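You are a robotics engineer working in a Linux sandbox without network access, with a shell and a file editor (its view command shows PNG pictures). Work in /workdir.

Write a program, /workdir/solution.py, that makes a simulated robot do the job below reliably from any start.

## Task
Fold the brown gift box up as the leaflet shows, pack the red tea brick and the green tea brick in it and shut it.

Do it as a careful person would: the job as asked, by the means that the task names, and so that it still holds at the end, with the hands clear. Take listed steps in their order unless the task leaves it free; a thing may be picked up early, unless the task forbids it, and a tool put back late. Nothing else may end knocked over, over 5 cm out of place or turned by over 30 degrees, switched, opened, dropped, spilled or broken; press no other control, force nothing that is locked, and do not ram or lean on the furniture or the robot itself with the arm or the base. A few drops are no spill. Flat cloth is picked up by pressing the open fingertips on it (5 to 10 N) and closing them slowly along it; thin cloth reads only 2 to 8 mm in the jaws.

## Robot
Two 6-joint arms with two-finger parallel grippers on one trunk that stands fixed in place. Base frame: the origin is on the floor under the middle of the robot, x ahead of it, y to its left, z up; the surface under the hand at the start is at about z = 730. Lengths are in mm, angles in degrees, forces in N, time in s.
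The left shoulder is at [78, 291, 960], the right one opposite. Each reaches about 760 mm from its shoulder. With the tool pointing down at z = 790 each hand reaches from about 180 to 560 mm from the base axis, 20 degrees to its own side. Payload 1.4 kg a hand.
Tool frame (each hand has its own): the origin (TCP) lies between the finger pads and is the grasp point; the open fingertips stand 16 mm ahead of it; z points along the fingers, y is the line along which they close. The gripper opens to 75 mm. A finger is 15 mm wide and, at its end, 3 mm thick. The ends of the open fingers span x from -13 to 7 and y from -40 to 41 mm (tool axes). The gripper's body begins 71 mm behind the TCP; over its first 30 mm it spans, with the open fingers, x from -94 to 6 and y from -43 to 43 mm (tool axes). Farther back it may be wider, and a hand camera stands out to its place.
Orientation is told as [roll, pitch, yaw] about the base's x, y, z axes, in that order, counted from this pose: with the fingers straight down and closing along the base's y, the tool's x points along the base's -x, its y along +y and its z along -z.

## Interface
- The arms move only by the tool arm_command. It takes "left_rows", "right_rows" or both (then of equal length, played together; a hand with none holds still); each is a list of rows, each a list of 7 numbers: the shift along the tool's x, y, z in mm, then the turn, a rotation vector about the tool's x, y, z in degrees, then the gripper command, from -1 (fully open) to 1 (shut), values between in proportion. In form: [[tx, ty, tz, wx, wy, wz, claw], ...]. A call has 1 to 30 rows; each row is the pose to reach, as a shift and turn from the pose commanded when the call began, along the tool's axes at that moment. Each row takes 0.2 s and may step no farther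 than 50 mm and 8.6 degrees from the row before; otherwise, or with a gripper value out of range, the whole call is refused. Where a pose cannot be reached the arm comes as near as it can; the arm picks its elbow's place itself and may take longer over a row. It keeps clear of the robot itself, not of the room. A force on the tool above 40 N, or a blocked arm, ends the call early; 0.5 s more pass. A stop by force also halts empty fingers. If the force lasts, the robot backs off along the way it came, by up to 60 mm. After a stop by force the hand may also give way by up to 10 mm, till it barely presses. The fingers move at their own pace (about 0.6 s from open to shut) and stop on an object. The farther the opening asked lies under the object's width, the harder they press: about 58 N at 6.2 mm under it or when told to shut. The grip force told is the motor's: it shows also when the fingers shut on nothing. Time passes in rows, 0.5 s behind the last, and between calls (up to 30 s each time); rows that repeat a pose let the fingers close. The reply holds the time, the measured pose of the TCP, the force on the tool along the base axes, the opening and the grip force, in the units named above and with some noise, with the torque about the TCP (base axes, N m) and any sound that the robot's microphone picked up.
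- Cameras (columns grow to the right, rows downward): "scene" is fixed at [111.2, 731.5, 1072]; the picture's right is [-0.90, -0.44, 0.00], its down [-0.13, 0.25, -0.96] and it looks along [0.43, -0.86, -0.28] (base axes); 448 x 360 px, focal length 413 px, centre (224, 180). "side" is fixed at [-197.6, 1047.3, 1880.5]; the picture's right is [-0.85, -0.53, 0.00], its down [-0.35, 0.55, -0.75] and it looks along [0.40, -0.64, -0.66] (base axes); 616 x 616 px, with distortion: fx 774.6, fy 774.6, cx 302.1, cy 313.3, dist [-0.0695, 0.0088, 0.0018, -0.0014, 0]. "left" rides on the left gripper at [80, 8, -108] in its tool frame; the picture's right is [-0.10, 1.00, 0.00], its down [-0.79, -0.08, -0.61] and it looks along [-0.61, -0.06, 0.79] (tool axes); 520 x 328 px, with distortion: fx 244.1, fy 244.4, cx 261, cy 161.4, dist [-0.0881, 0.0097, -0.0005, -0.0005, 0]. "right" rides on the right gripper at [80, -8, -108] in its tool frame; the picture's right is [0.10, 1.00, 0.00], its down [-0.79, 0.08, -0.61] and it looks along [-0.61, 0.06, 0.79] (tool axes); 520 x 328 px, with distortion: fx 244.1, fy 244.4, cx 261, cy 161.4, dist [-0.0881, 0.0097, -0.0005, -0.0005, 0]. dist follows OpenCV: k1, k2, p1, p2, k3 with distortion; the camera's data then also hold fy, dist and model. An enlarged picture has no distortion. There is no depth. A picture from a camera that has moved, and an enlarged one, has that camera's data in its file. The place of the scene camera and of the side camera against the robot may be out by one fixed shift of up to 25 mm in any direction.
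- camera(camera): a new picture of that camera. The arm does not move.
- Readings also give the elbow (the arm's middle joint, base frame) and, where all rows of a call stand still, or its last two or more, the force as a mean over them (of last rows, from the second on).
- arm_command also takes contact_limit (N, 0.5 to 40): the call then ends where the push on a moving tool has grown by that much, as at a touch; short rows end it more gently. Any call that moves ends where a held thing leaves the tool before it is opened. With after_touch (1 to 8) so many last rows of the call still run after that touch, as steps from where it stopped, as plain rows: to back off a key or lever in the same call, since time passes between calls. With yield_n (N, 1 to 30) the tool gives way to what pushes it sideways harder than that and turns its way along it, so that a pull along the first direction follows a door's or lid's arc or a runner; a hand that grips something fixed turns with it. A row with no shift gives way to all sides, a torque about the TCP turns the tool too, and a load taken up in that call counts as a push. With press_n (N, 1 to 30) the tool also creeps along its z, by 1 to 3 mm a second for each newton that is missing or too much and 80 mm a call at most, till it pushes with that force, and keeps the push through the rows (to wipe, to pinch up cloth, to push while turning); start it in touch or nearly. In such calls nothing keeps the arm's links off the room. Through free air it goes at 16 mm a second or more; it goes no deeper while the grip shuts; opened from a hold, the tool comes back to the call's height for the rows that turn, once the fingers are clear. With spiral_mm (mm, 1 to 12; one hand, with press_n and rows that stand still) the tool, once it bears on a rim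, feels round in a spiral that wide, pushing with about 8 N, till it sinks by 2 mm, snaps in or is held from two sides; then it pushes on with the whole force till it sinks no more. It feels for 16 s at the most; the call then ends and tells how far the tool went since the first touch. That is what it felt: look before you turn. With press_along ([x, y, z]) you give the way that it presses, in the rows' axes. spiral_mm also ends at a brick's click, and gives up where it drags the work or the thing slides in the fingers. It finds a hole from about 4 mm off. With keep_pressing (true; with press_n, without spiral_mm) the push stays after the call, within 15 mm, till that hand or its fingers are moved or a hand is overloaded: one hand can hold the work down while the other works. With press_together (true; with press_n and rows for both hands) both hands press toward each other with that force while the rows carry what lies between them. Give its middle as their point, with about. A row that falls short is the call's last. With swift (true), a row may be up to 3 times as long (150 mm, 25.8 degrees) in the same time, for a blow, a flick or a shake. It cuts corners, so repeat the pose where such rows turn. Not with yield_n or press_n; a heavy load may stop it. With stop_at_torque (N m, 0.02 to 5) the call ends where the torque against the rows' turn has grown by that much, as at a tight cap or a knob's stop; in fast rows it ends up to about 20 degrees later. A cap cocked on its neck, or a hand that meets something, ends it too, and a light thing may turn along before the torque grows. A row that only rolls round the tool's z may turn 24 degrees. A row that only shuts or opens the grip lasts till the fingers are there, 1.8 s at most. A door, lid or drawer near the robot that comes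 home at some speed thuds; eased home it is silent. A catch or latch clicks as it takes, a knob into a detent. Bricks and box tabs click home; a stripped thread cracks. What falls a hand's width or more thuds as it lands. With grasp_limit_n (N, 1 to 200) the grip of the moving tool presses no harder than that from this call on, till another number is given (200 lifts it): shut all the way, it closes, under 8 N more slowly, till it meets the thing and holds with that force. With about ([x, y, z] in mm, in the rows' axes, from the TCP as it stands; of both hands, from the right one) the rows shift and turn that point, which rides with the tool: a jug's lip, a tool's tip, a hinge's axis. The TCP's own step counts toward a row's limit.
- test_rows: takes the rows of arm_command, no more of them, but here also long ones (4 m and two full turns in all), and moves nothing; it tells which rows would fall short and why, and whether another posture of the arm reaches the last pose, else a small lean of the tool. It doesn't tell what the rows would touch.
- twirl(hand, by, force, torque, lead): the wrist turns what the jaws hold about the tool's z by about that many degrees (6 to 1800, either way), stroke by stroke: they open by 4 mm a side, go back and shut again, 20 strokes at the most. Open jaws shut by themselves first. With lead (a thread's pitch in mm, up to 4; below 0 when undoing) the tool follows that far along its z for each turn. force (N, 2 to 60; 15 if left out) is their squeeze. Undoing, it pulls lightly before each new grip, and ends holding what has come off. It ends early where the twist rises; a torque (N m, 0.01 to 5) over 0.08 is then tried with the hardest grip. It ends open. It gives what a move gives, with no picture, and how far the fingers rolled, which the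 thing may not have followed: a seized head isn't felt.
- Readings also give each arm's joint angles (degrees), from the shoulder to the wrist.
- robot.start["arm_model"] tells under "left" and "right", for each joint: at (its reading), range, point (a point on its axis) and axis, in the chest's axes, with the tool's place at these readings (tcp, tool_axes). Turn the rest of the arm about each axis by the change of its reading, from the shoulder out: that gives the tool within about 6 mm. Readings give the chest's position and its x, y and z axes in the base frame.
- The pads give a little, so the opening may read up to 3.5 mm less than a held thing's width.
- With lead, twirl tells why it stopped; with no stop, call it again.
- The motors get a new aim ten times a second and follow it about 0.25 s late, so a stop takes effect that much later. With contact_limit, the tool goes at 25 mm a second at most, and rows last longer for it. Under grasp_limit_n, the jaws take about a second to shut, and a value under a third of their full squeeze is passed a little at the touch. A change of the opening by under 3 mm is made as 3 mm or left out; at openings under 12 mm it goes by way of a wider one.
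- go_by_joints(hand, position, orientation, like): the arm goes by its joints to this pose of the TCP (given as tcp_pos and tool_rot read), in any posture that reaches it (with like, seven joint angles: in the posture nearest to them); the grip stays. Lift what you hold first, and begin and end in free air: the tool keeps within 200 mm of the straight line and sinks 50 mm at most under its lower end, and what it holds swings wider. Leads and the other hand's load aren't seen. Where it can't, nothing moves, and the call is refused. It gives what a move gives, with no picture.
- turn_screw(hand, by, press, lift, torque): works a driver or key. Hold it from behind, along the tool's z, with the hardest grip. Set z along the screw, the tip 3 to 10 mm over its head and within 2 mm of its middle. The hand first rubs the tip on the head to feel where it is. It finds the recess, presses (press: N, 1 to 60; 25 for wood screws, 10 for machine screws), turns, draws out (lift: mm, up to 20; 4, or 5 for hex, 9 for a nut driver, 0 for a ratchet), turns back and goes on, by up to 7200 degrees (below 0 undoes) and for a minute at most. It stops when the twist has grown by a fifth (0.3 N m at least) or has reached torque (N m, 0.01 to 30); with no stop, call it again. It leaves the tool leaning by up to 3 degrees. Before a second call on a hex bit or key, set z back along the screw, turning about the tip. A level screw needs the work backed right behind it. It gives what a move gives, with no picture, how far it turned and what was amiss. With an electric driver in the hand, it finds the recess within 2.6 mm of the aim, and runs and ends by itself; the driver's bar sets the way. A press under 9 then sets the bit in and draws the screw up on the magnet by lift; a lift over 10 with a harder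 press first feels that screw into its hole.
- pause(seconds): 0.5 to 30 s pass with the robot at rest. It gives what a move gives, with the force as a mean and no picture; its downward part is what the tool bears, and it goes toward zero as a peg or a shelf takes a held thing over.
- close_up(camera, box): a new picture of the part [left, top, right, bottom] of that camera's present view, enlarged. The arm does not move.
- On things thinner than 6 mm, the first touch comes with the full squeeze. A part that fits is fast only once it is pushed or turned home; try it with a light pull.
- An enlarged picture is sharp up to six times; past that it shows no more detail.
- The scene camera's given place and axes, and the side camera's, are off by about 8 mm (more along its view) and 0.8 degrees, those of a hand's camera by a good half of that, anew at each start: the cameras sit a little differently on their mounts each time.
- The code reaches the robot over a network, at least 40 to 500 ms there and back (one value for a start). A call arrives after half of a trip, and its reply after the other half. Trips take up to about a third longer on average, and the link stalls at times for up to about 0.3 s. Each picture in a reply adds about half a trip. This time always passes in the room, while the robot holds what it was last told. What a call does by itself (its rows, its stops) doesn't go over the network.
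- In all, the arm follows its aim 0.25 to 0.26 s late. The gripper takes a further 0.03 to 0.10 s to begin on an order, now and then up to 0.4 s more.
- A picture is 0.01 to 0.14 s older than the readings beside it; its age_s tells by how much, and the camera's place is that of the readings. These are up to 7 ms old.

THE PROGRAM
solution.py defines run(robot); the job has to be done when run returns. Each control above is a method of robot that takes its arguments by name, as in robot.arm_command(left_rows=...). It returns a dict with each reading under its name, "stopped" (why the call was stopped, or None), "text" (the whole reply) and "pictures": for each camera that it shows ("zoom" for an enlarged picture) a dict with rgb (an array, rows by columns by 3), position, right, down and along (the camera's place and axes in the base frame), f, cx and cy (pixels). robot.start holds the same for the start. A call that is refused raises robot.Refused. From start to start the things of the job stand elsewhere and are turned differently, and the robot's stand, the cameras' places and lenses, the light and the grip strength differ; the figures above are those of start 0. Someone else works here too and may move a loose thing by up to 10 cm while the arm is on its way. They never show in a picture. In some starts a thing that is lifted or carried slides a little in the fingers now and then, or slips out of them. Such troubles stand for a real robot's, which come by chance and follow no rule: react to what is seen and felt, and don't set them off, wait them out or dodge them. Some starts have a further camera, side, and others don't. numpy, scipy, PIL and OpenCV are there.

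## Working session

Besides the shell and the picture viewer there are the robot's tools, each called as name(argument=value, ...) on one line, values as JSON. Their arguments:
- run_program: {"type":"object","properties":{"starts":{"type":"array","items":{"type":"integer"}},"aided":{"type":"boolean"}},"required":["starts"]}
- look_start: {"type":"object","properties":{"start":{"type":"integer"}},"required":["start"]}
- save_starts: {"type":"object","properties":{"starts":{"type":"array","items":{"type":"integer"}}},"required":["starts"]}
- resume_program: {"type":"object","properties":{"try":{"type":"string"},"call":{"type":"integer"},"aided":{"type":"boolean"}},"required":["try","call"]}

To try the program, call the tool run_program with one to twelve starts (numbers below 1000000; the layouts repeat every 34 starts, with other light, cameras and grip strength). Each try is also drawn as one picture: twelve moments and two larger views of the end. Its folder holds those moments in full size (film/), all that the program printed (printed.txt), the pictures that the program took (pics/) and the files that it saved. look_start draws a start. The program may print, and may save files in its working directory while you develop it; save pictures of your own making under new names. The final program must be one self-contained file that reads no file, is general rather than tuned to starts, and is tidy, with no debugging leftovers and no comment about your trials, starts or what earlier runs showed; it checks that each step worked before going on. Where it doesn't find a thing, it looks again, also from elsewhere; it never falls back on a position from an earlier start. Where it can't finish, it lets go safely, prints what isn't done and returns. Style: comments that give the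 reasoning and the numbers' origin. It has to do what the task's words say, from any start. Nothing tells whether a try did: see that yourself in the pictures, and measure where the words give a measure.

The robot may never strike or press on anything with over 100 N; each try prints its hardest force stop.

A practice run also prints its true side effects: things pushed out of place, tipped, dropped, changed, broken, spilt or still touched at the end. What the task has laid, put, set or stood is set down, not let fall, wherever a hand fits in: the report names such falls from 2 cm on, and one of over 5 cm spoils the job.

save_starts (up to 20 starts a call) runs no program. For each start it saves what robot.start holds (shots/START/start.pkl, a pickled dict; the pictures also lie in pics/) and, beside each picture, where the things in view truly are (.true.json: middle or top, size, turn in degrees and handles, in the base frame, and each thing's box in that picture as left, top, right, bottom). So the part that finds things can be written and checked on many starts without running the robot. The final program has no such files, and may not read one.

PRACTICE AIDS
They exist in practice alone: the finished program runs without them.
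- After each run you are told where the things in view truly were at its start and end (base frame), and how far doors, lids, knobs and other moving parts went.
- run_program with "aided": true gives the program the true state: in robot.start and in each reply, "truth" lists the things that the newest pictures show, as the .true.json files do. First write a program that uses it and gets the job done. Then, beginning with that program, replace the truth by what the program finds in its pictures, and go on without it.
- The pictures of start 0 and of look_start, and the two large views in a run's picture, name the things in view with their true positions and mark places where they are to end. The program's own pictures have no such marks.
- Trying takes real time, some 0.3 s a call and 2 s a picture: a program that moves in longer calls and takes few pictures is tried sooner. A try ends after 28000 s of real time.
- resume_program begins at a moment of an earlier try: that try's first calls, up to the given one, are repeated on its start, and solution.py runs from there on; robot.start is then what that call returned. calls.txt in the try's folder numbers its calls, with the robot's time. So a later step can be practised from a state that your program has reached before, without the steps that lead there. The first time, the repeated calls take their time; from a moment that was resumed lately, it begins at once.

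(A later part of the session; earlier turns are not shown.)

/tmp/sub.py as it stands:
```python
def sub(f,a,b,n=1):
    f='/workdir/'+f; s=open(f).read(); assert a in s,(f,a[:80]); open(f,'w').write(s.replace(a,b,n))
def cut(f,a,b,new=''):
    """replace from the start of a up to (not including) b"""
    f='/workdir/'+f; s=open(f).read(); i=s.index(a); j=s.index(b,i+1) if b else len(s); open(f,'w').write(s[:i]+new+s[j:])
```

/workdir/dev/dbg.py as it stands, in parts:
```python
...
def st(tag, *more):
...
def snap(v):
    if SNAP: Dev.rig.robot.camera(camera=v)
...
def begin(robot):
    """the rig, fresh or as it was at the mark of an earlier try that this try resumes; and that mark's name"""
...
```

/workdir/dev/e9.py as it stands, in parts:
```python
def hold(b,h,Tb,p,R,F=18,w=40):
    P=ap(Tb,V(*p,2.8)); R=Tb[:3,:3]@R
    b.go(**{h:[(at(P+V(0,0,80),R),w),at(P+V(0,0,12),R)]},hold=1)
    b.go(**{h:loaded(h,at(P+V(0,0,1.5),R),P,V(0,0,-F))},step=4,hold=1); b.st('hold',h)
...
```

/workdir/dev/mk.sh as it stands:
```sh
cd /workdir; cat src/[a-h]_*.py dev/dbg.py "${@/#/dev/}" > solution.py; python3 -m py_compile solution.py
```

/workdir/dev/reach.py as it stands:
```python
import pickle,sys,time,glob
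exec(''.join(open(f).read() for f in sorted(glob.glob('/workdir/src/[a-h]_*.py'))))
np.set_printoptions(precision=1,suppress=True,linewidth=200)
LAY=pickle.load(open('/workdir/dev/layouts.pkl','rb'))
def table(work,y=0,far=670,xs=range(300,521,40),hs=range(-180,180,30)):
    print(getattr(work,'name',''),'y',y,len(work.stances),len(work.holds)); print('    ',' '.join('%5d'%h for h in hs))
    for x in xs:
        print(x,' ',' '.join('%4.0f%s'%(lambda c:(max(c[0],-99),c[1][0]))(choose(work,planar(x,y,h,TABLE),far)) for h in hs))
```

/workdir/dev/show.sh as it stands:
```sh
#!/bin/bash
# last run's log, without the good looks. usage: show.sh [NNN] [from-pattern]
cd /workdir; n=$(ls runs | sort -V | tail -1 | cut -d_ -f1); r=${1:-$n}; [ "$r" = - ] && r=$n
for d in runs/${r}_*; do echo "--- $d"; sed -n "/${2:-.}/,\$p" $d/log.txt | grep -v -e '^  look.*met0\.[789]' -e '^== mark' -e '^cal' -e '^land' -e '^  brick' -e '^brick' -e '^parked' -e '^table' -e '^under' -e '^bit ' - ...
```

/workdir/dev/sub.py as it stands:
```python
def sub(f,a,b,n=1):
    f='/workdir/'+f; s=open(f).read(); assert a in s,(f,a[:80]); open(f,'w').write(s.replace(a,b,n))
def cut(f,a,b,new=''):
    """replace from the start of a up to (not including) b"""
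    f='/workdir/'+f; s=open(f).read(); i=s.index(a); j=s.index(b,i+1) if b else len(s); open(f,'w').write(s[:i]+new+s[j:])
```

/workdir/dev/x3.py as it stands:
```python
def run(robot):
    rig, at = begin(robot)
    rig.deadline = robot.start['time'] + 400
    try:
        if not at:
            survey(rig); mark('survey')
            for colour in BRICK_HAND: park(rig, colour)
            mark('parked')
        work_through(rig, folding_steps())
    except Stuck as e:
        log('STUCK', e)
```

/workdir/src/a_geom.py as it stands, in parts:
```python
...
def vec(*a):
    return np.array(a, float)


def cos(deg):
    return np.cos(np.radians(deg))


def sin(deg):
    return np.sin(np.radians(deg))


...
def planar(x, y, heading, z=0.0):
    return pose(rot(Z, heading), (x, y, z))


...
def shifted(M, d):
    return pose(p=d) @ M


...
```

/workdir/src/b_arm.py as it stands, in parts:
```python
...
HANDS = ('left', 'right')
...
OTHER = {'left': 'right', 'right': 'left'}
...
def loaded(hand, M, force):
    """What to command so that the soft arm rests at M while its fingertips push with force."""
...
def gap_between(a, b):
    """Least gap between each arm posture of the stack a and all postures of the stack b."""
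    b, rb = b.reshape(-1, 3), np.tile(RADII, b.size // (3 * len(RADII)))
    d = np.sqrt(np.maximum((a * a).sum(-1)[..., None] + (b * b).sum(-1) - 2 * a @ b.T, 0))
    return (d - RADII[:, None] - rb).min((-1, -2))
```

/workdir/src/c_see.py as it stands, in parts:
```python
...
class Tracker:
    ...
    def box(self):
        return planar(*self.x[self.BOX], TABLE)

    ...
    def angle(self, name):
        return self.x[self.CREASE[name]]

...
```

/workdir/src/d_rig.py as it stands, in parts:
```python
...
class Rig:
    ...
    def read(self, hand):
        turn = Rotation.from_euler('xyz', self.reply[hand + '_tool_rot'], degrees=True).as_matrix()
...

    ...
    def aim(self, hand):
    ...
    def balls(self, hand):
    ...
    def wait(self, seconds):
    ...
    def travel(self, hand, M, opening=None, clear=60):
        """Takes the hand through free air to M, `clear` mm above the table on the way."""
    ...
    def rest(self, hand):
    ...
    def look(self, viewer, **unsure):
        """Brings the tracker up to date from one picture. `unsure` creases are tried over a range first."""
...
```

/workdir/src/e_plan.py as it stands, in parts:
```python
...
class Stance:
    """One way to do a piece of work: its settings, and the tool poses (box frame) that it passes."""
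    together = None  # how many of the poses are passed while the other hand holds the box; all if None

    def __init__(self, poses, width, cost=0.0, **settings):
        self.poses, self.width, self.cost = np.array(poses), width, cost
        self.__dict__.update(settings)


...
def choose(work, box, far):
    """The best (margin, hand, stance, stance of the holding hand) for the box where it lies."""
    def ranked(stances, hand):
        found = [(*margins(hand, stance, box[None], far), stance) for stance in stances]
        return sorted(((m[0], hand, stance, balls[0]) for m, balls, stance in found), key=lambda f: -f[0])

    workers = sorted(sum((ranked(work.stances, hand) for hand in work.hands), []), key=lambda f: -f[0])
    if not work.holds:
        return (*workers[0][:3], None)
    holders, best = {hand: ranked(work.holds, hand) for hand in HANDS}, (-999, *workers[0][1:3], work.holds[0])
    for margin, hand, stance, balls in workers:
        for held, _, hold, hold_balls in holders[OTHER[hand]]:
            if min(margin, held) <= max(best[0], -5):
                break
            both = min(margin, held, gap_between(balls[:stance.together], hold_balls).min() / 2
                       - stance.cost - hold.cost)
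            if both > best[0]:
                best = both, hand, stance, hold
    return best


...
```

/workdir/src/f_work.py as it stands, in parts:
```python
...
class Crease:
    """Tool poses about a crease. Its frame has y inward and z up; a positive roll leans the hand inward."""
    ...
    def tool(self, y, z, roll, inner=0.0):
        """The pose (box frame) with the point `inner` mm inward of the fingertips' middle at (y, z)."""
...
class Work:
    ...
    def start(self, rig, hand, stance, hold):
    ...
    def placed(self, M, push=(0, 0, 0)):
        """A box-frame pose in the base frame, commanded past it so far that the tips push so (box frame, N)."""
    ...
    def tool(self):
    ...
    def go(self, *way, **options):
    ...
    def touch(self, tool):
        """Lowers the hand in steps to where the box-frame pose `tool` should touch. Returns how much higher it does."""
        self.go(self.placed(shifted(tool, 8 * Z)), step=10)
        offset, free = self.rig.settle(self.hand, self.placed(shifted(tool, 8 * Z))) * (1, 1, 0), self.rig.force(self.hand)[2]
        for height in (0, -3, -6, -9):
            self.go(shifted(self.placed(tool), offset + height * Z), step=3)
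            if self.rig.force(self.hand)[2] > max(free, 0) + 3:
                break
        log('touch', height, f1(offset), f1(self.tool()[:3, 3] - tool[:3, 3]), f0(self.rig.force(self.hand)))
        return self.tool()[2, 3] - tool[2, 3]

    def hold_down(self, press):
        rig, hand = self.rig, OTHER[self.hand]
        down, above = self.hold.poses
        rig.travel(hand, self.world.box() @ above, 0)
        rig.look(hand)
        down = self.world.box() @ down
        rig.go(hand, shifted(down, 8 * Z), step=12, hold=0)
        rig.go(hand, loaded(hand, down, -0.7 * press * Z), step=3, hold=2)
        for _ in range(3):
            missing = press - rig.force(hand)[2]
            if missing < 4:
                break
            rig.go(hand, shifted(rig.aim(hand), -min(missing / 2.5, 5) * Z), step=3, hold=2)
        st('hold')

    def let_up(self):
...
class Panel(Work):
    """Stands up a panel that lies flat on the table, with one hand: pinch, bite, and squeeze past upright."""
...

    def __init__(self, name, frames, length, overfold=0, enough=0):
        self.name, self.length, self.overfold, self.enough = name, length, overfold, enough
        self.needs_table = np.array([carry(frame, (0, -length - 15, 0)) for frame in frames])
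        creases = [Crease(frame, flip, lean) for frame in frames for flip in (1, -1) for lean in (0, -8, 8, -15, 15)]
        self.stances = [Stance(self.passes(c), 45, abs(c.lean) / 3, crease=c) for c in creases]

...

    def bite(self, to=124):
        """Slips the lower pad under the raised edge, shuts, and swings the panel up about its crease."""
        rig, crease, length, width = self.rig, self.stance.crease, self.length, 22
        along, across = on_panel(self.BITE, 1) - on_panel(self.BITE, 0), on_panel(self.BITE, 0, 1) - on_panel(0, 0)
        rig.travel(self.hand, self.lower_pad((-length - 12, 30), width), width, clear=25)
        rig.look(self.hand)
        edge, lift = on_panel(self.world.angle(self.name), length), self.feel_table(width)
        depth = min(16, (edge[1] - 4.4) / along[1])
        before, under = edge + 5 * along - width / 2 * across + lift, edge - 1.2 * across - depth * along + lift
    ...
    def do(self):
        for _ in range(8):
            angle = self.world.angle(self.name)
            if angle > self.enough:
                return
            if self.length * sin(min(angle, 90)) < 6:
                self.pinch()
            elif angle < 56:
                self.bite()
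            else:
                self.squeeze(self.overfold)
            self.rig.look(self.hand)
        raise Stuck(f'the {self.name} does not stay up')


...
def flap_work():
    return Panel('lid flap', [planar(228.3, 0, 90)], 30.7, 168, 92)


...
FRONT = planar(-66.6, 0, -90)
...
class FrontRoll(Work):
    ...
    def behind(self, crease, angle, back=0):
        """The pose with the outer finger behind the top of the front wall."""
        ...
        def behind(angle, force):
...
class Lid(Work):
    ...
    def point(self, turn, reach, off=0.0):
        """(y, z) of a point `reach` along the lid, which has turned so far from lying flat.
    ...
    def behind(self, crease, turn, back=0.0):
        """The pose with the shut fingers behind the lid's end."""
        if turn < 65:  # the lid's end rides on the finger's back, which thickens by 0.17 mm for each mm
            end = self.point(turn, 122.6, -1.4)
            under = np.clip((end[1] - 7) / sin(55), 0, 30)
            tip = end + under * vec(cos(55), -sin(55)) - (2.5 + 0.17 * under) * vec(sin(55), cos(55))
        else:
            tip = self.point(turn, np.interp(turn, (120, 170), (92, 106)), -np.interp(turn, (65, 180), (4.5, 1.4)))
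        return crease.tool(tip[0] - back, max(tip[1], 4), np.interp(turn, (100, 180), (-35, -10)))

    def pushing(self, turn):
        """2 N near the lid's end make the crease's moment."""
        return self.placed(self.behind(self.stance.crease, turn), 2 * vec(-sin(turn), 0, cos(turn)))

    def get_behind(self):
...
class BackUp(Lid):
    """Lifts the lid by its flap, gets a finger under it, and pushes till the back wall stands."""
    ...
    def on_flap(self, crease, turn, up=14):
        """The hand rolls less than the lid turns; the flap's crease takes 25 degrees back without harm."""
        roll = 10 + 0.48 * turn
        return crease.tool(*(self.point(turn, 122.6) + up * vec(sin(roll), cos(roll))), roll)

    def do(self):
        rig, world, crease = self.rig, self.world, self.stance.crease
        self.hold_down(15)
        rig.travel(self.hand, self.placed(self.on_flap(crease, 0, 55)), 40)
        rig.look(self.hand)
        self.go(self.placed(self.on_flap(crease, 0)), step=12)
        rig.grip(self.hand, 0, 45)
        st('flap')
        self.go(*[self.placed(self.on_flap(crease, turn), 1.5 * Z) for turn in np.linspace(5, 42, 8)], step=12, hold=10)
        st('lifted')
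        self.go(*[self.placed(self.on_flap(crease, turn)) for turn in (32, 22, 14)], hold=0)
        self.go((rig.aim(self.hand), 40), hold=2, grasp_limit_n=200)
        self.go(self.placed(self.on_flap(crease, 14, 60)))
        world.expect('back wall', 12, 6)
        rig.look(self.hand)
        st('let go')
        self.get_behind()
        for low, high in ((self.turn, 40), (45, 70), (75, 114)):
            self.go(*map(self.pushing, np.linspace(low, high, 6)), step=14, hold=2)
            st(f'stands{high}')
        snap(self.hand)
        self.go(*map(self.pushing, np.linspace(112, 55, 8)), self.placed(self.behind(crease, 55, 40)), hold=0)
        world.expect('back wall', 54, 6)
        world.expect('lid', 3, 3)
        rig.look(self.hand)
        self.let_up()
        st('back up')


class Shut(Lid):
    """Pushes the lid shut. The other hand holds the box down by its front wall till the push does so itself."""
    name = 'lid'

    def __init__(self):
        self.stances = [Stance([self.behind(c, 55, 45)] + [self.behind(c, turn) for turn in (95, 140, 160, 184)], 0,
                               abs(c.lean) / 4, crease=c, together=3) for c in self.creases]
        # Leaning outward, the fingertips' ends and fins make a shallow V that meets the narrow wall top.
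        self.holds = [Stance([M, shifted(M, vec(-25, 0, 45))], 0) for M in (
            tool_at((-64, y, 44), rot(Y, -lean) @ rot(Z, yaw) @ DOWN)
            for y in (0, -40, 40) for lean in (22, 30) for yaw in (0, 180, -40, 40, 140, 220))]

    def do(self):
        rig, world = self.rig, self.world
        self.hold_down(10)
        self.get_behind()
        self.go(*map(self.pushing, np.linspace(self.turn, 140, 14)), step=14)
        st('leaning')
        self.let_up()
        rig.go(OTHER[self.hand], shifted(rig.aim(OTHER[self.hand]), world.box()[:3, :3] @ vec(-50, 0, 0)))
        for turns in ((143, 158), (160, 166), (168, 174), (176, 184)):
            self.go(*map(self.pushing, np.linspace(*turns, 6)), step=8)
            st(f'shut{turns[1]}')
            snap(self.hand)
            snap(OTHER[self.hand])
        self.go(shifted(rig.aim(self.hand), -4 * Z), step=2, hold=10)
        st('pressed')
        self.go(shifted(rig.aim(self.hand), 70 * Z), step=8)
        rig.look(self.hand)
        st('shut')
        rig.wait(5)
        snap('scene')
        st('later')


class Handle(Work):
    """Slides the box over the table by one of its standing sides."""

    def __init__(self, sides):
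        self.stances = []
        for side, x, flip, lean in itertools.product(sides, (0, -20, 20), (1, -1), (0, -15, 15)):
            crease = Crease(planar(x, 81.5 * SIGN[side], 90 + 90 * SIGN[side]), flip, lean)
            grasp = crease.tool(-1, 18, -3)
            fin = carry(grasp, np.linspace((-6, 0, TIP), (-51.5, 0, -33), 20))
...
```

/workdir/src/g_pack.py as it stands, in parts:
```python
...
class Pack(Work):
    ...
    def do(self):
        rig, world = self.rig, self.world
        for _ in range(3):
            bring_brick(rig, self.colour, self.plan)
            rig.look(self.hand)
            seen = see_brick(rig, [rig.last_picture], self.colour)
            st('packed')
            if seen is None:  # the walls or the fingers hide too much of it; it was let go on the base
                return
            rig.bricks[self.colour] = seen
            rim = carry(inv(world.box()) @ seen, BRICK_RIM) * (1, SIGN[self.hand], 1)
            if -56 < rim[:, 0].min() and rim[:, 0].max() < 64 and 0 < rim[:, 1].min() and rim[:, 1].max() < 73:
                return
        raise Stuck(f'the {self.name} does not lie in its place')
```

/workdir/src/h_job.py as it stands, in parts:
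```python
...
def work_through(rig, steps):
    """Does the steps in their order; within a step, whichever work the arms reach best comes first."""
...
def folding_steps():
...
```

View /tmp/m.png

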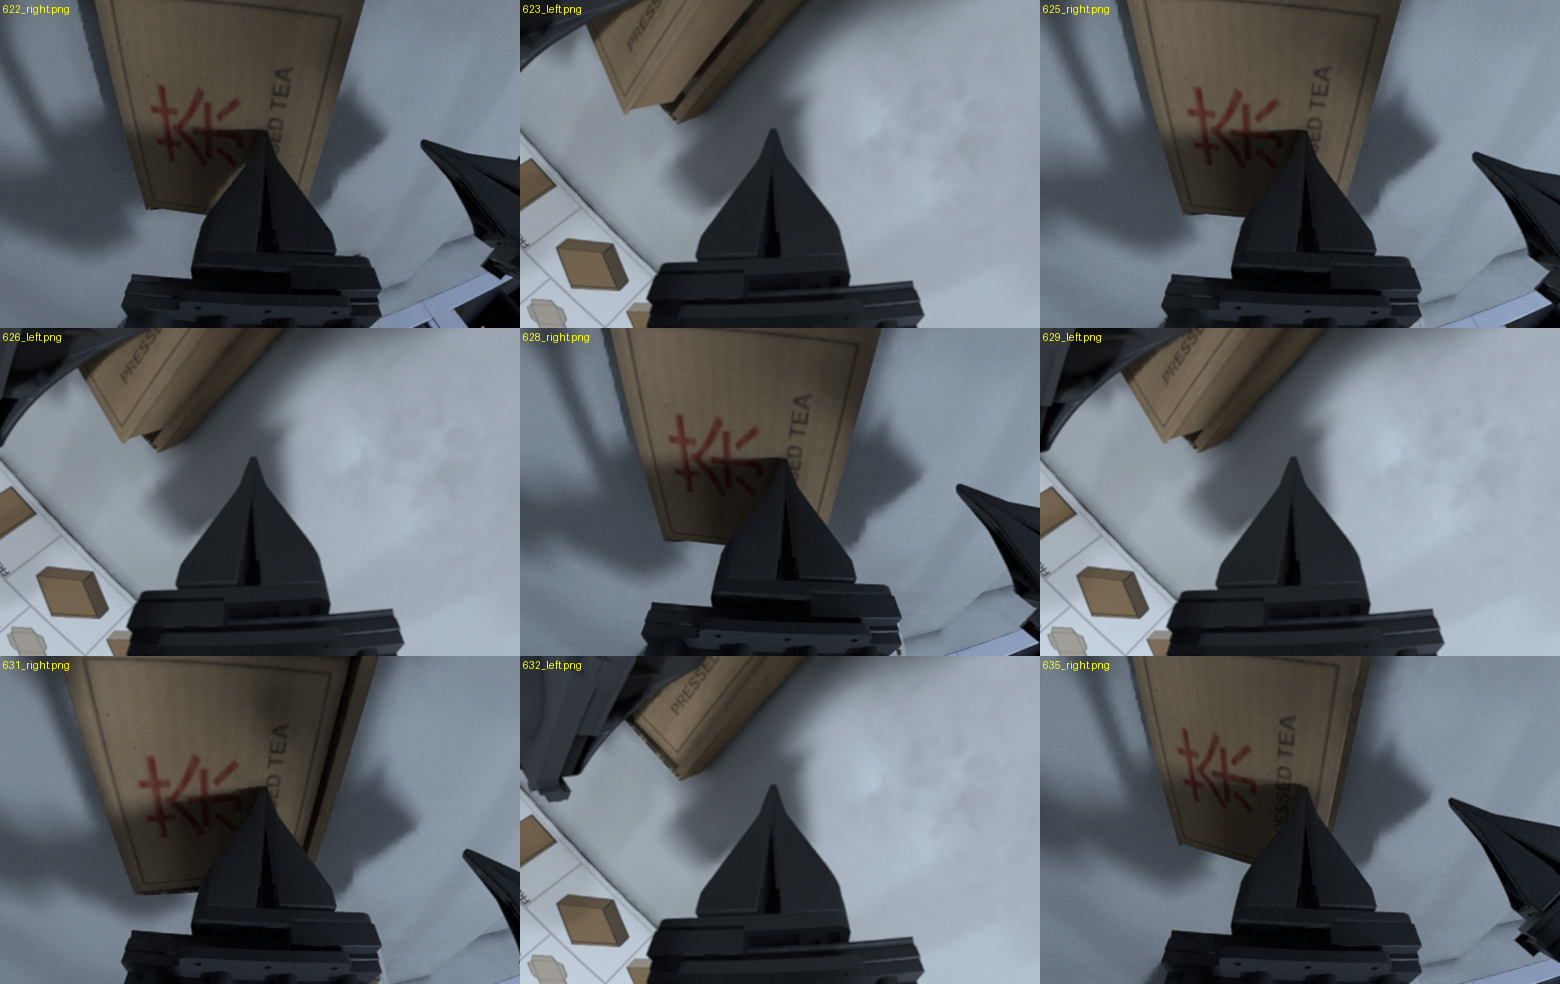

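View /workdir/runs/036_start0/film.png

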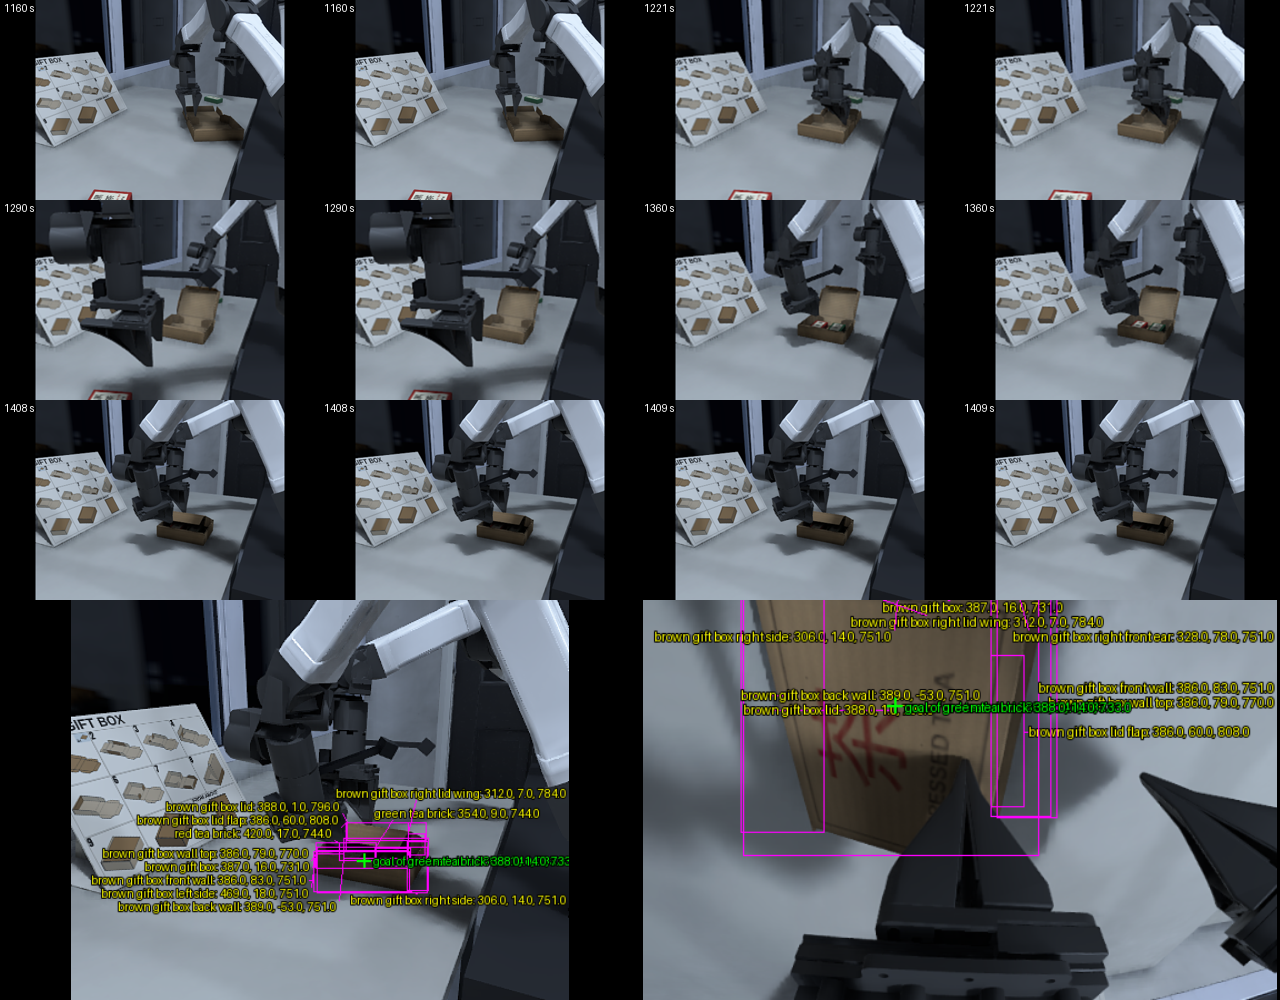

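```bash
cd /workdir
grep "== mark" runs/033_start0/log.txt runs/035_start0/log.txt; grep -n -A22 "WORK lid flap" runs/033_start0/log.txt | cut -c1-170 | head -40; grep -c . runs/033_start0/calls.txt
```

```text
runs/033_start0/log.txt:== mark tabs call 258
runs/033_start0/log.txt:== mark right back ear call 276
runs/033_start0/log.txt:== mark moved call 302
runs/033_start0/log.txt:== mark left back ear call 319
runs/033_start0/log.txt:== mark lid flap call 362
runs/033_start0/log.txt:== mark left lid wing call 403
runs/033_start0/log.txt:== mark moved call 413
runs/033_start0/log.txt:== mark right lid wing call 456
runs/033_start0/log.txt:== mark moved call 465
runs/033_start0/log.txt:== mark back wall call 486
runs/033_start0/log.txt:== mark red tea brick call 498
runs/033_start0/log.txt:== mark green tea brick call 509
runs/033_start0/log.txt:== mark lid call 534
runs/035_start0/log.txt:== mark moved call 473
runs/035_start0/log.txt:== mark right back ear call 490
runs/035_start0/log.txt:== mark back wall call 515
runs/035_start0/log.txt:== mark green tea brick call 528
runs/035_start0/log.txt:== mark red tea brick call 539
runs/035_start0/log.txt:== mark moved call 547
runs/035_start0/log.txt:== mark lid call 575
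54:WORK lid flap left 11
55-  look left c323 met0.80 box[481.7 -37.6 105.1] err[-2.8 -4.4 3.0 1.4 1.9 3.6]
56-land [0.1 2.0 -0.0] [7.2 4.6] [0 -0 19]
57-rolled c329 t830 l:F[-1 -0 29] w35.1 g13 B[480 -30]105 LF=33 [6.7 2.7]
58-pinch top c330 t835 l:F[-3 -1 24] w27.0 g8 B[480 -31]105 LF=43 [-0.7 4.2]
59-pinched c332 t839 l:F[-1 -1 -1] w48.4 g0 B[480 -31]105 LF=16 True
60-  look left c333 met0.90 box[481.8 -36.5 105.1] err[-2.7 -4.5 2.2 1.6 1.9 3.6]
61-  look left c335 met0.89 box[481.7 -36.6 105.1] err[-2.6 -5.7 4.7 0.2 3.5 3.3]
62-table c337 t846 l:F[10 1 18] w22.1 g0 B[480 -31]105 [-39.6 4.6]
63-under c341 t853 l:F[1 2 2] w22.3 g0 B[480 -31]105 [-26.9 6.8] [-27.8 6.4] [0.6 2.9 -1.3]
64-bit c342 t856 l:F[1 1 4] w3.1 g46 B[477 -43]103 LF=35
65-swung c344 t864 l:F[1 2 3] w1.9 g38 B[474 -30]104 LF=122
66-bitten c347 t871 l:F[-1 -0 -1] w29.8 g0 B[476 -29]105 LF=69
67-  look left c348 met0.80 box[478.6 -35.8 105.6] err[-1.9 -6.0 3.4 0.7 3.5 3.4]
68-  look left c350 met0.86 box[478.0 -35.9 105.2] err[-0.5 -5.3 5.3 1.1 3.1 3.5]
69-  look left c352 met0.89 box[478.0 -35.7 105.2] err[-0.7 -4.8 5.7 1.4 3.2 3.7]
70-land [0.1 1.3 -0.0] [51.3 6.5] [-3 4 21]
71-over c358 t891 l:F[2 -1 30] w29.1 g0 B[476 -28]105 LF=172 in51 w30 [50.0 -1.2]
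72-held c359 t902 l:F[2 -0 30] w29.2 g0 B[476 -28]105
73-squeezed c361 t906 l:F[0 0 -2] w75.0 g0 B[476 -30]105 LF=103
74-  look left c362 met0.93 box[480.4 -35.1 105.5] err[-0.8 -4.9 5.5 1.4 3.2 3.6]
75-== mark lid flap call 362
76-WORK left lid wing left 6
534
```

```bash
cd /workdir; python3 - <<'EOF'
exec(open('/workdir/dev/sub.py').read())
F='src/f_work.py'
sub(F,"down, above = self.hold.poses\n        rig.travel(hand","down, above = self.hold.poses[:2]\n        rig.travel(hand")
sub(F,"def __init__(self, name, frames, length, overfold=0, enough=0):\n        self.name, self.length, self.overfold, self.enough = name, length, overfold, enough",
 "def __init__(self, name, frames, length, overfold=0, enough=0, swing=124):\n        self.name, self.length, self.overfold, self.enough, self.swing = name, length, overfold, enough, swing")
sub(F,"def bite(self, to=124):","def bite(self, to):")
sub(F,"self.bite()","self.bite(self.swing)")
sub(F,"""    return Panel('lid flap', [planar(228.3, 0, 90)], 30.7, 168, 92)""",
'''    """The flap is folded no farther than it must be: its spring against the front wall holds the lid shut."""
    return Panel('lid flap', [planar(228.3, 0, 90)], 30.7, enough=46, swing=104)''')
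sub(F,"""tip = self.point(turn, np.interp(turn, (120, 170), (92, 106)), -np.interp(turn, (65, 180), (4.5, 1.4)))""",
 """tip = self.point(turn, 92, -np.interp(turn, (65, 180), (4.5, 2.7)))""")
sub(F,"np.interp(turn, (100, 180), (-35, -10))","np.interp(turn, (100, 180), (-35, -25))")
sub(F,'''    def pushing(self, turn):
        """2 N near the lid's end make the crease's moment."""
        return self.placed(self.behind(self.stance.crease, turn), 2 * vec(-sin(turn), 0, cos(turn)))''',
'''    def pushing(self, turn, force=2):
        """2 N near the lid's end make the crease's moment."""
        return self.placed(self.behind(self.stance.crease, turn), force * vec(-sin(turn), 0, cos(turn)))''')
sub(F,'''        """The hand rolls less than the lid turns; the flap's crease takes 25 degrees back without harm."""
        roll = 10 + 0.48 * turn''','''        """The pose with the flap between the jaws; it stands about 65 degrees off the lid."""
        roll = -20 + 0.76 * turn''')
sub(F,"self.placed(self.on_flap(crease, 0, 55)), 40)","self.placed(self.on_flap(crease, 0, 55)), 34)")
sub(F,"self.go((rig.aim(self.hand), 40), hold=2, grasp_limit_n=200)\n        self.go(self.placed(self.on_flap(crease, 14, 60)))","self.go((rig.aim(self.hand), 34), hold=2, grasp_limit_n=200)\n        self.go(self.placed(self.on_flap(crease, 14, 60)))")
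cut(F,"class Shut(Lid):","class Handle(Work):",'''class Shut(Lid):
    """Pushes the lid shut, while the other hand stands on the front wall and guides the flap in behind it."""
    name = 'lid'
    PRESS = 20

    def __init__(self):
        self.stances = [Stance([self.behind(c, 55, 45)] + [self.behind(c, turn) for turn in (95, 140, 160, 184)], 0,
                               abs(c.lean) / 4, crease=c) for c in self.creases]
        creases = [Crease(FRONT @ planar(x, 0, 0), flip, lean) for x in (0, -25, 25) for flip in (1, -1)
                   for lean in (0, -12, 12)]
        self.holds = [Stance([self.on_wall(c, -38), shifted(self.on_wall(c, -38), vec(-15, 0, 40)), self.on_wall(c, -15)],
                             0, abs(c.lean) / 6, crease=c) for c in creases]

    @staticmethod
    def on_wall(crease, roll, width=0):
        """The pose that stands on the wall's top with the back corner of the outer fingertip, 2.5 mm thick."""
        return crease.tool(3, 41.8, roll, -width / 2 - 2.5)

    def do(self):
        rig, world, guide = self.rig, self.world, OTHER[self.hand]

        def stand(roll, width, inward):
            push = world.box()[:3, :3] @ vec(inward, 0, -self.PRESS)
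            return loaded(guide, world.box() @ self.on_wall(self.hold.crease, roll, width), push), width

        self.hold_down(self.PRESS)
        self.get_behind()
        self.go(*map(self.pushing, np.linspace(self.turn, 158, 18)), step=14)
        st('leaning')
        snap(guide)
        rig.go(guide, stand(-38, 0, 1), stand(-26, 0, 3), stand(-15, 0, 4), step=3, turn=3, hold=2)
        st('upright')
        snap(guide)
        rig.go(guide, stand(-15, 6, 5), hold=3)
        st('opened')
        snap(guide)
        self.go(*[self.pushing(turn, 5) for turn in (161, 164, 167, 169)], step=3, hold=2)
        st('entered')
        snap(guide)
        rig.go(guide, stand(-15, 0, 2), stand(-25, 0, 1), hold=2)
        st('withdrawn')
        self.go(*[self.pushing(turn, 7) for turn in np.linspace(171, 184, 6)], step=3, hold=10)
        st('pressed')
        snap(guide)
        self.go(shifted(rig.aim(self.hand), 15 * Z), step=3)
        st('eased')
        self.go(shifted(rig.aim(self.hand), 80 * Z))
        self.let_up()
        rig.look(self.hand)
        st('shut')
        for hand in HANDS:
            rig.rest(hand)
        rig.wait(20)
        snap('scene')
        st('later')


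''')
sub(F,"rig.go(hand, loaded(hand, down, -0.7 * press * Z)","rig.go(hand, loaded(hand, down, -0.7 * press * Z)")
sub('src/e_plan.py',"    together = None  # how many of the poses are passed while the other hand holds the box; all if None\n","")
sub('src/e_plan.py','''gap_between(balls[:stance.together], hold_balls).min() / 2
                       - stance.cost - hold.cost)''','gap_between(balls, hold_balls).min() / 2 - stance.cost - hold.cost)')
sub('src/g_pack.py',"rig.look(self.hand)\n            seen","rig.look(self.hand)\n            seen")
EOF
cat > /tmp/t.py <<'EOF'
exec(open('/workdir/dev/reach.py').read())
log=print
for w in (BackUp(),Shut()):
    for y in (0,80): table(w,y=y,xs=(340,390,440,490))
EOF
python3 /tmp/t.py
```

```text
back wall y 0 10 58
      -180  -150  -120   -90   -60   -30     0    30    60    90   120   150
340    -99l  -99l  -99r   12r   12r  -99r  -99l  -99l   12l   12l  -99l  -99l
390    -99l  -99l  -99r   12r   10r  -99r  -99l  -99l   10l   12l  -99l  -99l
440    -99l  -99l   10r   12r  -99r  -99r  -99l  -99l  -99l   12l   10l  -99l
490    -99l  -99l   12r   12r  -99r  -99r  -99r  -99l  -99l   12l   12l  -99r
back wall y 80 10 58
      -180  -150  -120   -90   -60   -30     0    30    60    90   120   150
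340    -99l  -99l  -99r   12r   11r  -99r  -99l  -99l   12l   12l  -99l  -99l
390    -99l  -99l  -99r   12r   10r  -99r  -99l  -99l    5l   12l  -99l  -99l
440    -99l  -99l    9r   12r  -99r  -99r  -99l  -99l  -99l   12l    9l  -99l
490    -99l  -99l    9r   10r  -99r  -99r  -99l  -99l  -99l   12l   12l  -99l
lid y 0 10 18
      -180  -150  -120   -90   -60   -30     0    30    60    90   120   150
340    -99l  -99l    0r    7r    7r  -99r  -99r  -99l    7l    7l    0l  -99l
390    -99l  -99r    6r    8r    9r  -99r  -99l  -99l    9l    8l    6l  -99l
440    -99l  -99r    8r    8r    3r  -99r  -99l  -99l    3l    8l    8l  -99l
490    -99l  -99r    3r    7r  -99r  -99r  -99l  -99l  -99l    7l    3l  -99l
lid y 80 10 18
      -180  -150  -120   -90   -60   -30     0    30    60    90   120   150
340    -99l  -99l    0r    7r    7r  -99r  -99l  -99l    7l    7l    0l  -99l
390    -99l  -99r    6r    8r    7r  -99r  -99l  -99l    7l    8l    6l  -99l
440    -99l  -99r    8r    8r    3r  -99r  -99l  -99l   -3l    8l    8l  -99l
490    -99l  -99r    5r    7r  -99r  -99r  -99l  -99l  -99l    8l   -5l  -99l
```

```bash
cd /workdir; sed -i 's/+ 400/+ 850/' dev/x3.py; bash dev/mk.sh x3.py
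```

```text
(no output)
```

resume_program(try="033_start0", call=319, aided=true)

```text
start 0: the program ran to its end; ended at 1302 s after 213 calls; force stops 0; side effects: gift box on the floor; picture: runs/037_start0/film.png
truly, at the start (base frame, mm): brown gift box middle [387.0, 59.0, 731.0], turned -91.0 degrees; red tea brick middle [427.0, 240.0, 741.0], turned -72.0 degrees; brown gift box inside top [389.0, 59.0, 733.0], turned -91.0 degrees; green tea brick middle [433.0, -203.0, 741.0], turned 52.0 degrees; brown gift box right front ear middle [298.0, -41.0, 731.0], turned to -0.0 degrees (shut 90.0, open 0.0); brown gift box right side middle [385.0, -43.0, 731.0], turned to 0.0 degrees (shut 90.0, open 0.0); brown gift box front wall middle [301.0, 60.0, 731.0], turned to -0.0 degrees (shut 90.0, open 0.0); brown gift box wall top middle [278.0, 61.0, 731.0], turned to -0.0 degrees (shut 90.0, open 0.0); brown gift box right back ear middle [471.0, -44.0, 731.0], turned to 0.0 degrees (shut 90.0, open 0.0); brown gift box inner wall middle [255.0, 61.0, 731.0], turned to 0.0 degrees (shut 90.0, open 0.0); brown gift box left front ear middle [301.0, 161.0, 731.0], turned to -0.0 degrees (shut 90.0, open 0.0); brown gift box back wall middle [473.0, 57.0, 731.0], turned to -0.0 degrees (shut 90.0, open 0.0); brown gift box left side middle [389.0, 160.0, 731.0], turned to 0.0 degrees (shut 90.0, open 0.0); brown gift box right lid wing middle [555.0, -36.0, 731.0], turned to 0.0 degrees (shut 90.0, open 0.0); brown gift box lid middle [554.0, 55.0, 731.0], turned to 0.0 degrees (shut 90.0, open 0.0); brown gift box left back ear middle [474.0, 158.0, 731.0], turned to 0.0 degrees (shut 90.0, open 0.0)
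truly, at the end (base frame, mm): brown gift box middle [302.0, -23.0, 55.0], turned -122.0 degrees; red tea brick middle [400.0, 428.0, 741.0], turned -70.0 degrees; green tea brick middle [240.0, -36.0, 741.0], turned 60.0 degrees
truly, parts that move: brown gift box right front ear turns from 90 (shut) to 0 (open) degrees: -0 at the start, -0 to 99.4 on the way, 89.5 at the end; brown gift box right side turns from 90 (shut) to 0 (open) degrees: 0 at the start, 0 to 91.7 on the way, 88.4 at the end; brown gift box front wall turns from 90 (shut) to 0 (open) degrees: -0 at the start, -0 to 91.3 on the way, 89.3 at the end; brown gift box wall top turns from 90 (shut) to 0 (open) degrees: -0 at the start, -0 to 97.7 on the way, 81.3 at the end; brown gift box right back ear turns from 90 (shut) to 0 (open) degrees: 0 at the start, -11.6 to 138.3 on the way, 49.2 at the end; brown gift box inner wall turns from 90 (shut) to 0 (open) degrees: 0 at the start, 0 to 105 on the way, 97.5 at the end; brown gift box left front ear turns from 90 (shut) to 0 (open) degrees: -0 at the start, -0 to 99.4 on the way, 89.5 at the end; brown gift box back wall turns from 90 (shut) to 0 (open) degrees: -0 at the start, -3.7 to 7.4 on the way, -2.5 at the end
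```

```bash
cd /workdir; bash dev/show.sh - . 130
```

```text
--- runs/037_start0
resumed /workdir/runs/036_start0/marks.pkl left back ear
WORK lid flap left 11
touch 0 [0.8 0.8 -0.0] [-0.0 1.3 2.8] [-1 0 10]
rolled c328 l:F[1 0 28] w34.4 g10 B[480 -30]105 RFE=90 RS=89 FW=89 WT=81 RBE=34 IW=98 LFE=90 LS=90 RLW=1 LBE=80 LF=32 [6.6 3.1]
pinch top c329 l:F[-2 -1 24] w27.4 g11 B[480 -30]105 LF=43 [-0.7 4.0]
pinched c331 l:F[-1 -2 0] w48.9 g0 B[480 -30]105 LF=20 True
touch 0 [0.7 1.5 -0.0] [-1.9 1.9 4.4] [-2 4 10]
swung c344 l:F[-1 1 10] w2.1 g40 B[476 -43]103 LF=98
bitten c347 l:F[0 0 -2] w30.1 g0 B[481 -39]105 LF=54
WORK left lid wing left 6
touch 0 [1.3 -0.5 -0.0] [0.4 -0.1 3.4] [0 0 8]
rolled c356 l:F[-2 -1 24] w37.2 g9 B[481 -39]105 LLW=35 [9.1 1.1]
pinch top c357 l:F[-2 0 17] w25.9 g12 B[483 -39]104 LLW=41 [1.6 1.0]
pinched c359 l:F[-1 -2 -1] w49.6 g0 B[481 -38]105 LLW=14 True
touch 0 [1.4 0.7 0.0] [1.3 -0.3 4.4] [-12 -3 23]
swung c371 l:F[1 1 0] B[489 -40]102
bitten c374 l:F[0 0 -1] w30.0 g0 B[489 -40]102
touch 0 [1.9 0.4 0.0] [1.0 -0.3 4.0] [-17 -3 25]
swung c388 l:F[2 2 1] w1.9 g51 B[500 -38]103 LID=1 LLW=115
bitten c391 l:F[0 -1 -1] w29.8 g0 B[478 -37]102 LID=0 LLW=65
touch 0 [2.6 -0.7 -0.0] [0.3 -1.0 2.2] [-1 0 6]
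over c402 l:F[-2 0 25] w30.6 g0 B[477 -37]102 LLW=163 in51 w31 [49.0 -2.8]
held c403 l:F[-2 0 25] w30.6 g0 B[477 -37]102
squeezed c405 l:F[0 0 0] w74.8 g0 B[478 -37]102 LLW=98
move right 21 [344 -80] -60
  CHEAT box [345 -81 -59]
moved c417 r:F[0 0 -1] w30.0 g0 B[343 -63]-60
WORK right lid wing right 9
touch 0 [1.7 0.8 -0.0] [-0.4 -0.3 3.3] [-1 -2 8]
rolled c425 r:F[2 -1 26] w37.4 g9 B[343 -63]-60 RLW=36 [7.1 3.3]
pinch top c426 r:F[1 0 18] w27.0 g16 B[344 -62]-59 RLW=42 [1.0 3.7]
pinched c428 r:F[1 2 -1] w49.5 g0 B[343 -62]-60 RLW=19 True
touch 0 [3.2 1.0 0.0] [-1.8 -0.0 3.3] [-13 -11 28]
swung c441 r:F[0 0 5] w2.1 g41 B[345 -61]-59 RLW=120
bitten c444 r:F[0 0 -2] w30.0 g0 B[335 -66]-59 RLW=68
touch 0 [1.5 -0.2 -0.0] [-0.3 -0.6 2.4] [-2 -1 8]
over c454 r:F[2 0 25] w31.3 g0 B[334 -66]-59 RLW=160 in51 w31 [47.6 -1.5]
held c455 r:F[2 0 24] w31.3 g0 B[334 -66]-59
squeezed c457 r:F[0 0 0] w74.8 g0 B[335 -66]-59 RLW=96
WORK back wall right 12
hold c463 l:F[-8 -2 20] B[337 -68]-59
flap c467 l:F[-6 -2 18] r:F[-1 -2 1] w2.1 g58 B[338 -69]-59 LF=70
lifted c468 l:F[-3 -1 13] r:F[1 3 -2] w1.9 g57 B[341 -71]-58 RS=88 LID=45 LF=52
let go c472 l:F[-3 -1 12] r:F[0 1 -1] w34.0 g0 B[341 -72]-59 LID=16 LF=55
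stands40 c476 l:F[-2 0 12] r:F[3 2 -1] w0.0 g44 B[341 -72]-59 LID=39
stands70 c477 l:F[-2 0 12] r:F[2 2 -1] w0.0 g44 B[341 -72]-59 LID=75
stands114 c478 l:F[-5 -2 16] r:F[12 -2 14] w0.0 g44 B[340 -71]-59 BW=7 LID=109 LBE=129 LLW=105
back up c482 l:F[0 -1 0] r:F[-2 -1 0] w0.0 g44 B[337 -68]-59 BW=0 RLW=78 LID=42 LBE=82 LLW=98 LF=62
WORK green tea brick right 15
  pack plan -2.3 ([(230, 150), (0, 150)], 0)
  CHEAT box [334 -78 -59]
  # 492 ["right hand out of reach, approached as far as the arm can: row 12 (row 12: the arm would meet the robot's body; short by 5.0 mm an
set down c492 r:F[17 9 1] w47.5 g35 B[159 18]-12 tilt1 RFE=91 BW=6 RLW=75 LID=101 LBE=104
  lost the brick
  pack plan -19.0 ([], 0)
  # 498 ["right hand out of reach, approached as far as the arm can: row 4 (row 4: the arm would meet the robot's body; short by 6.0 mm and 
  lost the brick
  pack plan -19.0 ([], 0)
  # 507 ["right hand out of reach, approached as far as the arm can: row 19 (row 19: the arm would meet the robot's body; short by 4.0 mm an
  lost the brick
  pack plan -18.7 ([], 0)
  # 516 ["right hand out of reach, approached as far as the arm can: row 2 (row 2: the arm would meet the robot's body; short by 9.0 mm and 
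  lost the brick
  pack plan -18.6 ([], 0)
  # 521 ['heard: thud']
  pack plan -18.7 ([], 0)
  # 528 ["right hand out of reach, approached as far as the arm can: row 5 (row 5: the arm would meet the robot's body; short by 9.0 mm and 
  lost the brick
STUCK the green brick cannot be carried
```

```bash
cd /workdir; grep "== mark" runs/037_start0/log.txt; cat > dev/x4.py <<'EOF'
def run(robot):
    rig, at = begin(robot)
    rig.deadline = robot.start['time'] + 400
    try:
        if rig.world.angle('right back ear') < 60: rig.done.remove('right back ear')
        rig.done += ['red tea brick', 'green tea brick']
        work_through(rig, folding_steps())
    except Stuck as e:
        log('STUCK', e)
EOF
python3 - <<'EOF'
exec(open('/workdir/dev/sub.py').read())
sub('src/f_work.py',"for height in (0, -3, -6, -9):","for height in (4, 1.5, -1, -4, -7):")
EOF
bash dev/mk.sh x4.py
```

```text
== mark lid flap call 348
== mark left lid wing call 406
== mark moved call 417
== mark right lid wing call 458
== mark back wall call 482
```

resume_program(try="037_start0", call=458, aided=true)

```text
start 0: the program ran to its end; ended at 1375 s after 88 calls; force stops 2, the hardest at 43 N; side effects: none; picture: runs/038_start0/film.png
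truly, at the start (base frame, mm): brown gift box middle [387.0, 59.0, 731.0], turned -91.0 degrees; red tea brick middle [427.0, 240.0, 741.0], turned -72.0 degrees; brown gift box inside top [389.0, 59.0, 733.0], turned -91.0 degrees; green tea brick middle [433.0, -203.0, 741.0], turned 52.0 degrees; brown gift box right front ear middle [298.0, -41.0, 731.0], turned to -0.0 degrees (shut 90.0, open 0.0); brown gift box right side middle [385.0, -43.0, 731.0], turned to 0.0 degrees (shut 90.0, open 0.0); brown gift box front wall middle [301.0, 60.0, 731.0], turned to -0.0 degrees (shut 90.0, open 0.0); brown gift box wall top middle [278.0, 61.0, 731.0], turned to -0.0 degrees (shut 90.0, open 0.0); brown gift box right back ear middle [471.0, -44.0, 731.0], turned to 0.0 degrees (shut 90.0, open 0.0); brown gift box inner wall middle [255.0, 61.0, 731.0], turned to 0.0 degrees (shut 90.0, open 0.0); brown gift box left front ear middle [301.0, 161.0, 731.0], turned to -0.0 degrees (shut 90.0, open 0.0); brown gift box back wall middle [473.0, 57.0, 731.0], turned to -0.0 degrees (shut 90.0, open 0.0); brown gift box left side middle [389.0, 160.0, 731.0], turned to 0.0 degrees (shut 90.0, open 0.0); brown gift box right lid wing middle [555.0, -36.0, 731.0], turned to 0.0 degrees (shut 90.0, open 0.0); brown gift box lid middle [554.0, 55.0, 731.0], turned to 0.0 degrees (shut 90.0, open 0.0); brown gift box left back ear middle [474.0, 158.0, 731.0], turned to 0.0 degrees (shut 90.0, open 0.0)
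truly, at the end (base frame, mm): brown gift box middle [403.0, 51.0, 732.0], turned -178.0 degrees; red tea brick middle [400.0, 428.0, 741.0], turned -70.0 degrees; brown gift box inside top [403.0, 49.0, 733.0], turned -178.0 degrees; green tea brick middle [401.0, -427.0, 741.0], turned 69.0 degrees; brown gift box right front ear middle [344.0, 112.0, 751.0], turned to 89.5 degrees (shut 90.0, open 0.0); brown gift box wall top middle [401.0, 114.0, 770.0], turned to 95.1 degrees (shut 90.0, open 0.0); brown gift box front wall middle [401.0, 118.0, 751.0], turned to 89.2 degrees (shut 90.0, open 0.0); brown gift box inner wall middle [401.0, 110.0, 751.0], turned to 83.8 degrees (shut 90.0, open 0.0); brown gift box right lid wing middle [330.0, -34.0, 825.0], turned to 95.5 degrees (shut 90.0, open 0.0); brown gift box lid middle [406.0, -46.0, 822.0], turned to 39.7 degrees (shut 90.0, open 0.0); brown gift box lid flap middle [405.0, -38.0, 892.0], turned to 54.7 degrees (shut 90.0, open 0.0); brown gift box right side middle [321.0, 48.0, 751.0], turned to 89.8 degrees (shut 90.0, open 0.0); brown gift box right back ear middle [345.0, -16.0, 751.0], turned to 86.8 degrees (shut 90.0, open 0.0); brown gift box back wall middle [405.0, -29.0, 746.0], turned to 46.9 degrees (shut 90.0, open 0.0); brown gift box left lid wing middle [481.0, -30.0, 825.0], turned to 95.3 degrees (shut 90.0, open 0.0); brown gift box left side middle [484.0, 53.0, 751.0], turned to 89.8 degrees (shut 90.0, open 0.0)
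truly, parts that move: brown gift box right front ear turns from 90 (shut) to 0 (open) degrees: -0 at the start, -0 to 91 on the way, 89.5 at the end; brown gift box right side turns from 90 (shut) to 0 (open) degrees: 0 at the start, 0 to 90.9 on the way, 89.8 at the end; brown gift box front wall turns from 90 (shut) to 0 (open) degrees: -0 at the start, -0 to 90.8 on the way, 89.2 at the end; brown gift box wall top turns from 90 (shut) to 0 (open) degrees: -0 at the start, -0 to 95.2 on the way, 95.1 at the end; brown gift box right back ear turns from 90 (shut) to 0 (open) degrees: 0 at the start, 0 to 147.1 on the way, 86.8 at the end; brown gift box inner wall turns from 90 (shut) to 0 (open) degrees: 0 at the start, 0 to 98 on the way, 83.8 at the end; brown gift box left front ear turns from 90 (shut) to 0 (open) degrees: -0 at the start, -0 to 89.5 on the way, 89.5 at the end; brown gift box back wall turns from 90 (shut) to 0 (open) degrees: -0 at the start, -0.5 to 90.7 on the way, 46.9 at the end
```

```bash
cd /workdir; bash dev/show.sh - . 60
```

```text
--- runs/038_start0
resumed /workdir/runs/037_start0/marks.pkl right lid wing
move right 21 [404 40] -75
moved c466 r:F[0 2 -2] w30.0 g0 B[401 51]-74
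move left 21 [404 40] -90
moved c475 l:F[1 0 -2] w30.0 g0 B[403 52]-89
WORK right back ear left 11
hold c481 r:F[2 4 23] B[403 52]-89 LLW=96
ear start c485 l:F[0 -1 1] w1.9 g58 r:F[2 4 23] B[403 52]-90 RBE=17
ear far c486 l:F[-1 1 6] w1.9 g58 r:F[2 4 22] B[403 53]-90 RS=91 RBE=147 [-2.3 -2.5 0.1]
ear done c492 l:F[1 0 -1] w24.0 g0 r:F[0 0 -1] B[403 52]-90 RBE=81
WORK back wall right 12
hold c499 l:F[-4 0 14] B[403 52]-90
flap c503 l:F[-3 0 13] r:F[0 0 2] w2.1 g58 B[402 50]-90 LF=70
lifted c504 l:F[-2 0 12] r:F[2 -1 -1] w2.1 g58 B[402 49]-90 RS=89 RBE=82 BW=28 LID=17 LF=58
  look right c508 met0.69 box[402.0 41.2 -88.9] err[-1.0 -9.3 2.7 -0.1 0.4 0.4]
let go c508 l:F[-1 1 12] r:F[1 -1 -2] w34.0 g0 B[402 48]-90 BW=10 LS=89 LID=4 LF=54
stands40 c512 l:F[-2 0 12] r:F[3 1 0] w0.0 g44 B[402 48]-90 BW=27 LID=15 LBE=81
stands70 c513 l:F[-2 0 12] r:F[1 1 -1] w0.0 g44 B[402 48]-90 RBE=86 BW=53 LID=17
stands114 c514 l:F[-2 0 12] r:F[2 -1 1] w0.0 g44 B[402 48]-90 RBE=90 BW=91 LID=23
back up c518 l:F[-1 0 -1] r:F[0 0 0] w0.0 g44 B[402 49]-90 RBE=87 BW=42 LID=8
WORK lid right 8
hold c524 l:F[-7 0 19] B[402 48]-90 RFE=90 FW=91 LBE=84
leaning c528 l:F[-4 0 15] r:F[1 -3 2] w0.0 g44 B[402 48]-90 BW=91 LID=67 LBE=90
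upright c530 l:F[-9 -1 28] r:F[5 0 9] w0.0 g45 B[402 48]-90 WT=90 IW=89 BW=83 LID=73 LBE=89 LF=72
opened c532 l:F[-8 -2 28] w4.3 g0 r:F[7 1 13] B[403 49]-89 RFE=91 WT=92 IW=87 LID=71 LF=84
entered c534 l:F[-9 -1 28] w2.5 g0 r:F[17 1 30] B[403 49]-89 RFE=90 FW=89 WT=93 IW=86 LID=72 LF=80
  # 536 ['stopped in row 2 (right hand): the force on the tool passed its limit at 40 N 
withdrawn c536 l:F[-4 -1 8] r:F[4 3 10] w0.6 g4 B[403 48]-89 WT=95 LS=90 LID=73 LF=74
  # 537 ['stopped in row 14 (right hand): the force on the tool passed its limit at 43 N 
pressed c537 l:F[-4 -1 6] r:F[5 3 14] w0.3 g2 B[403 49]-88 IW=84
eased c539 l:F[-3 -1 9] r:F[1 -1 0] w0.0 g0 B[403 49]-88 RBE=89
shut c542 l:F[0 1 0] r:F[0 0 -1] w0.0 g0 B[402 51]-88 RBE=87 BW=49 LID=41 LF=55
later c546 B[403 51]-88 BW=47 LID=40
```

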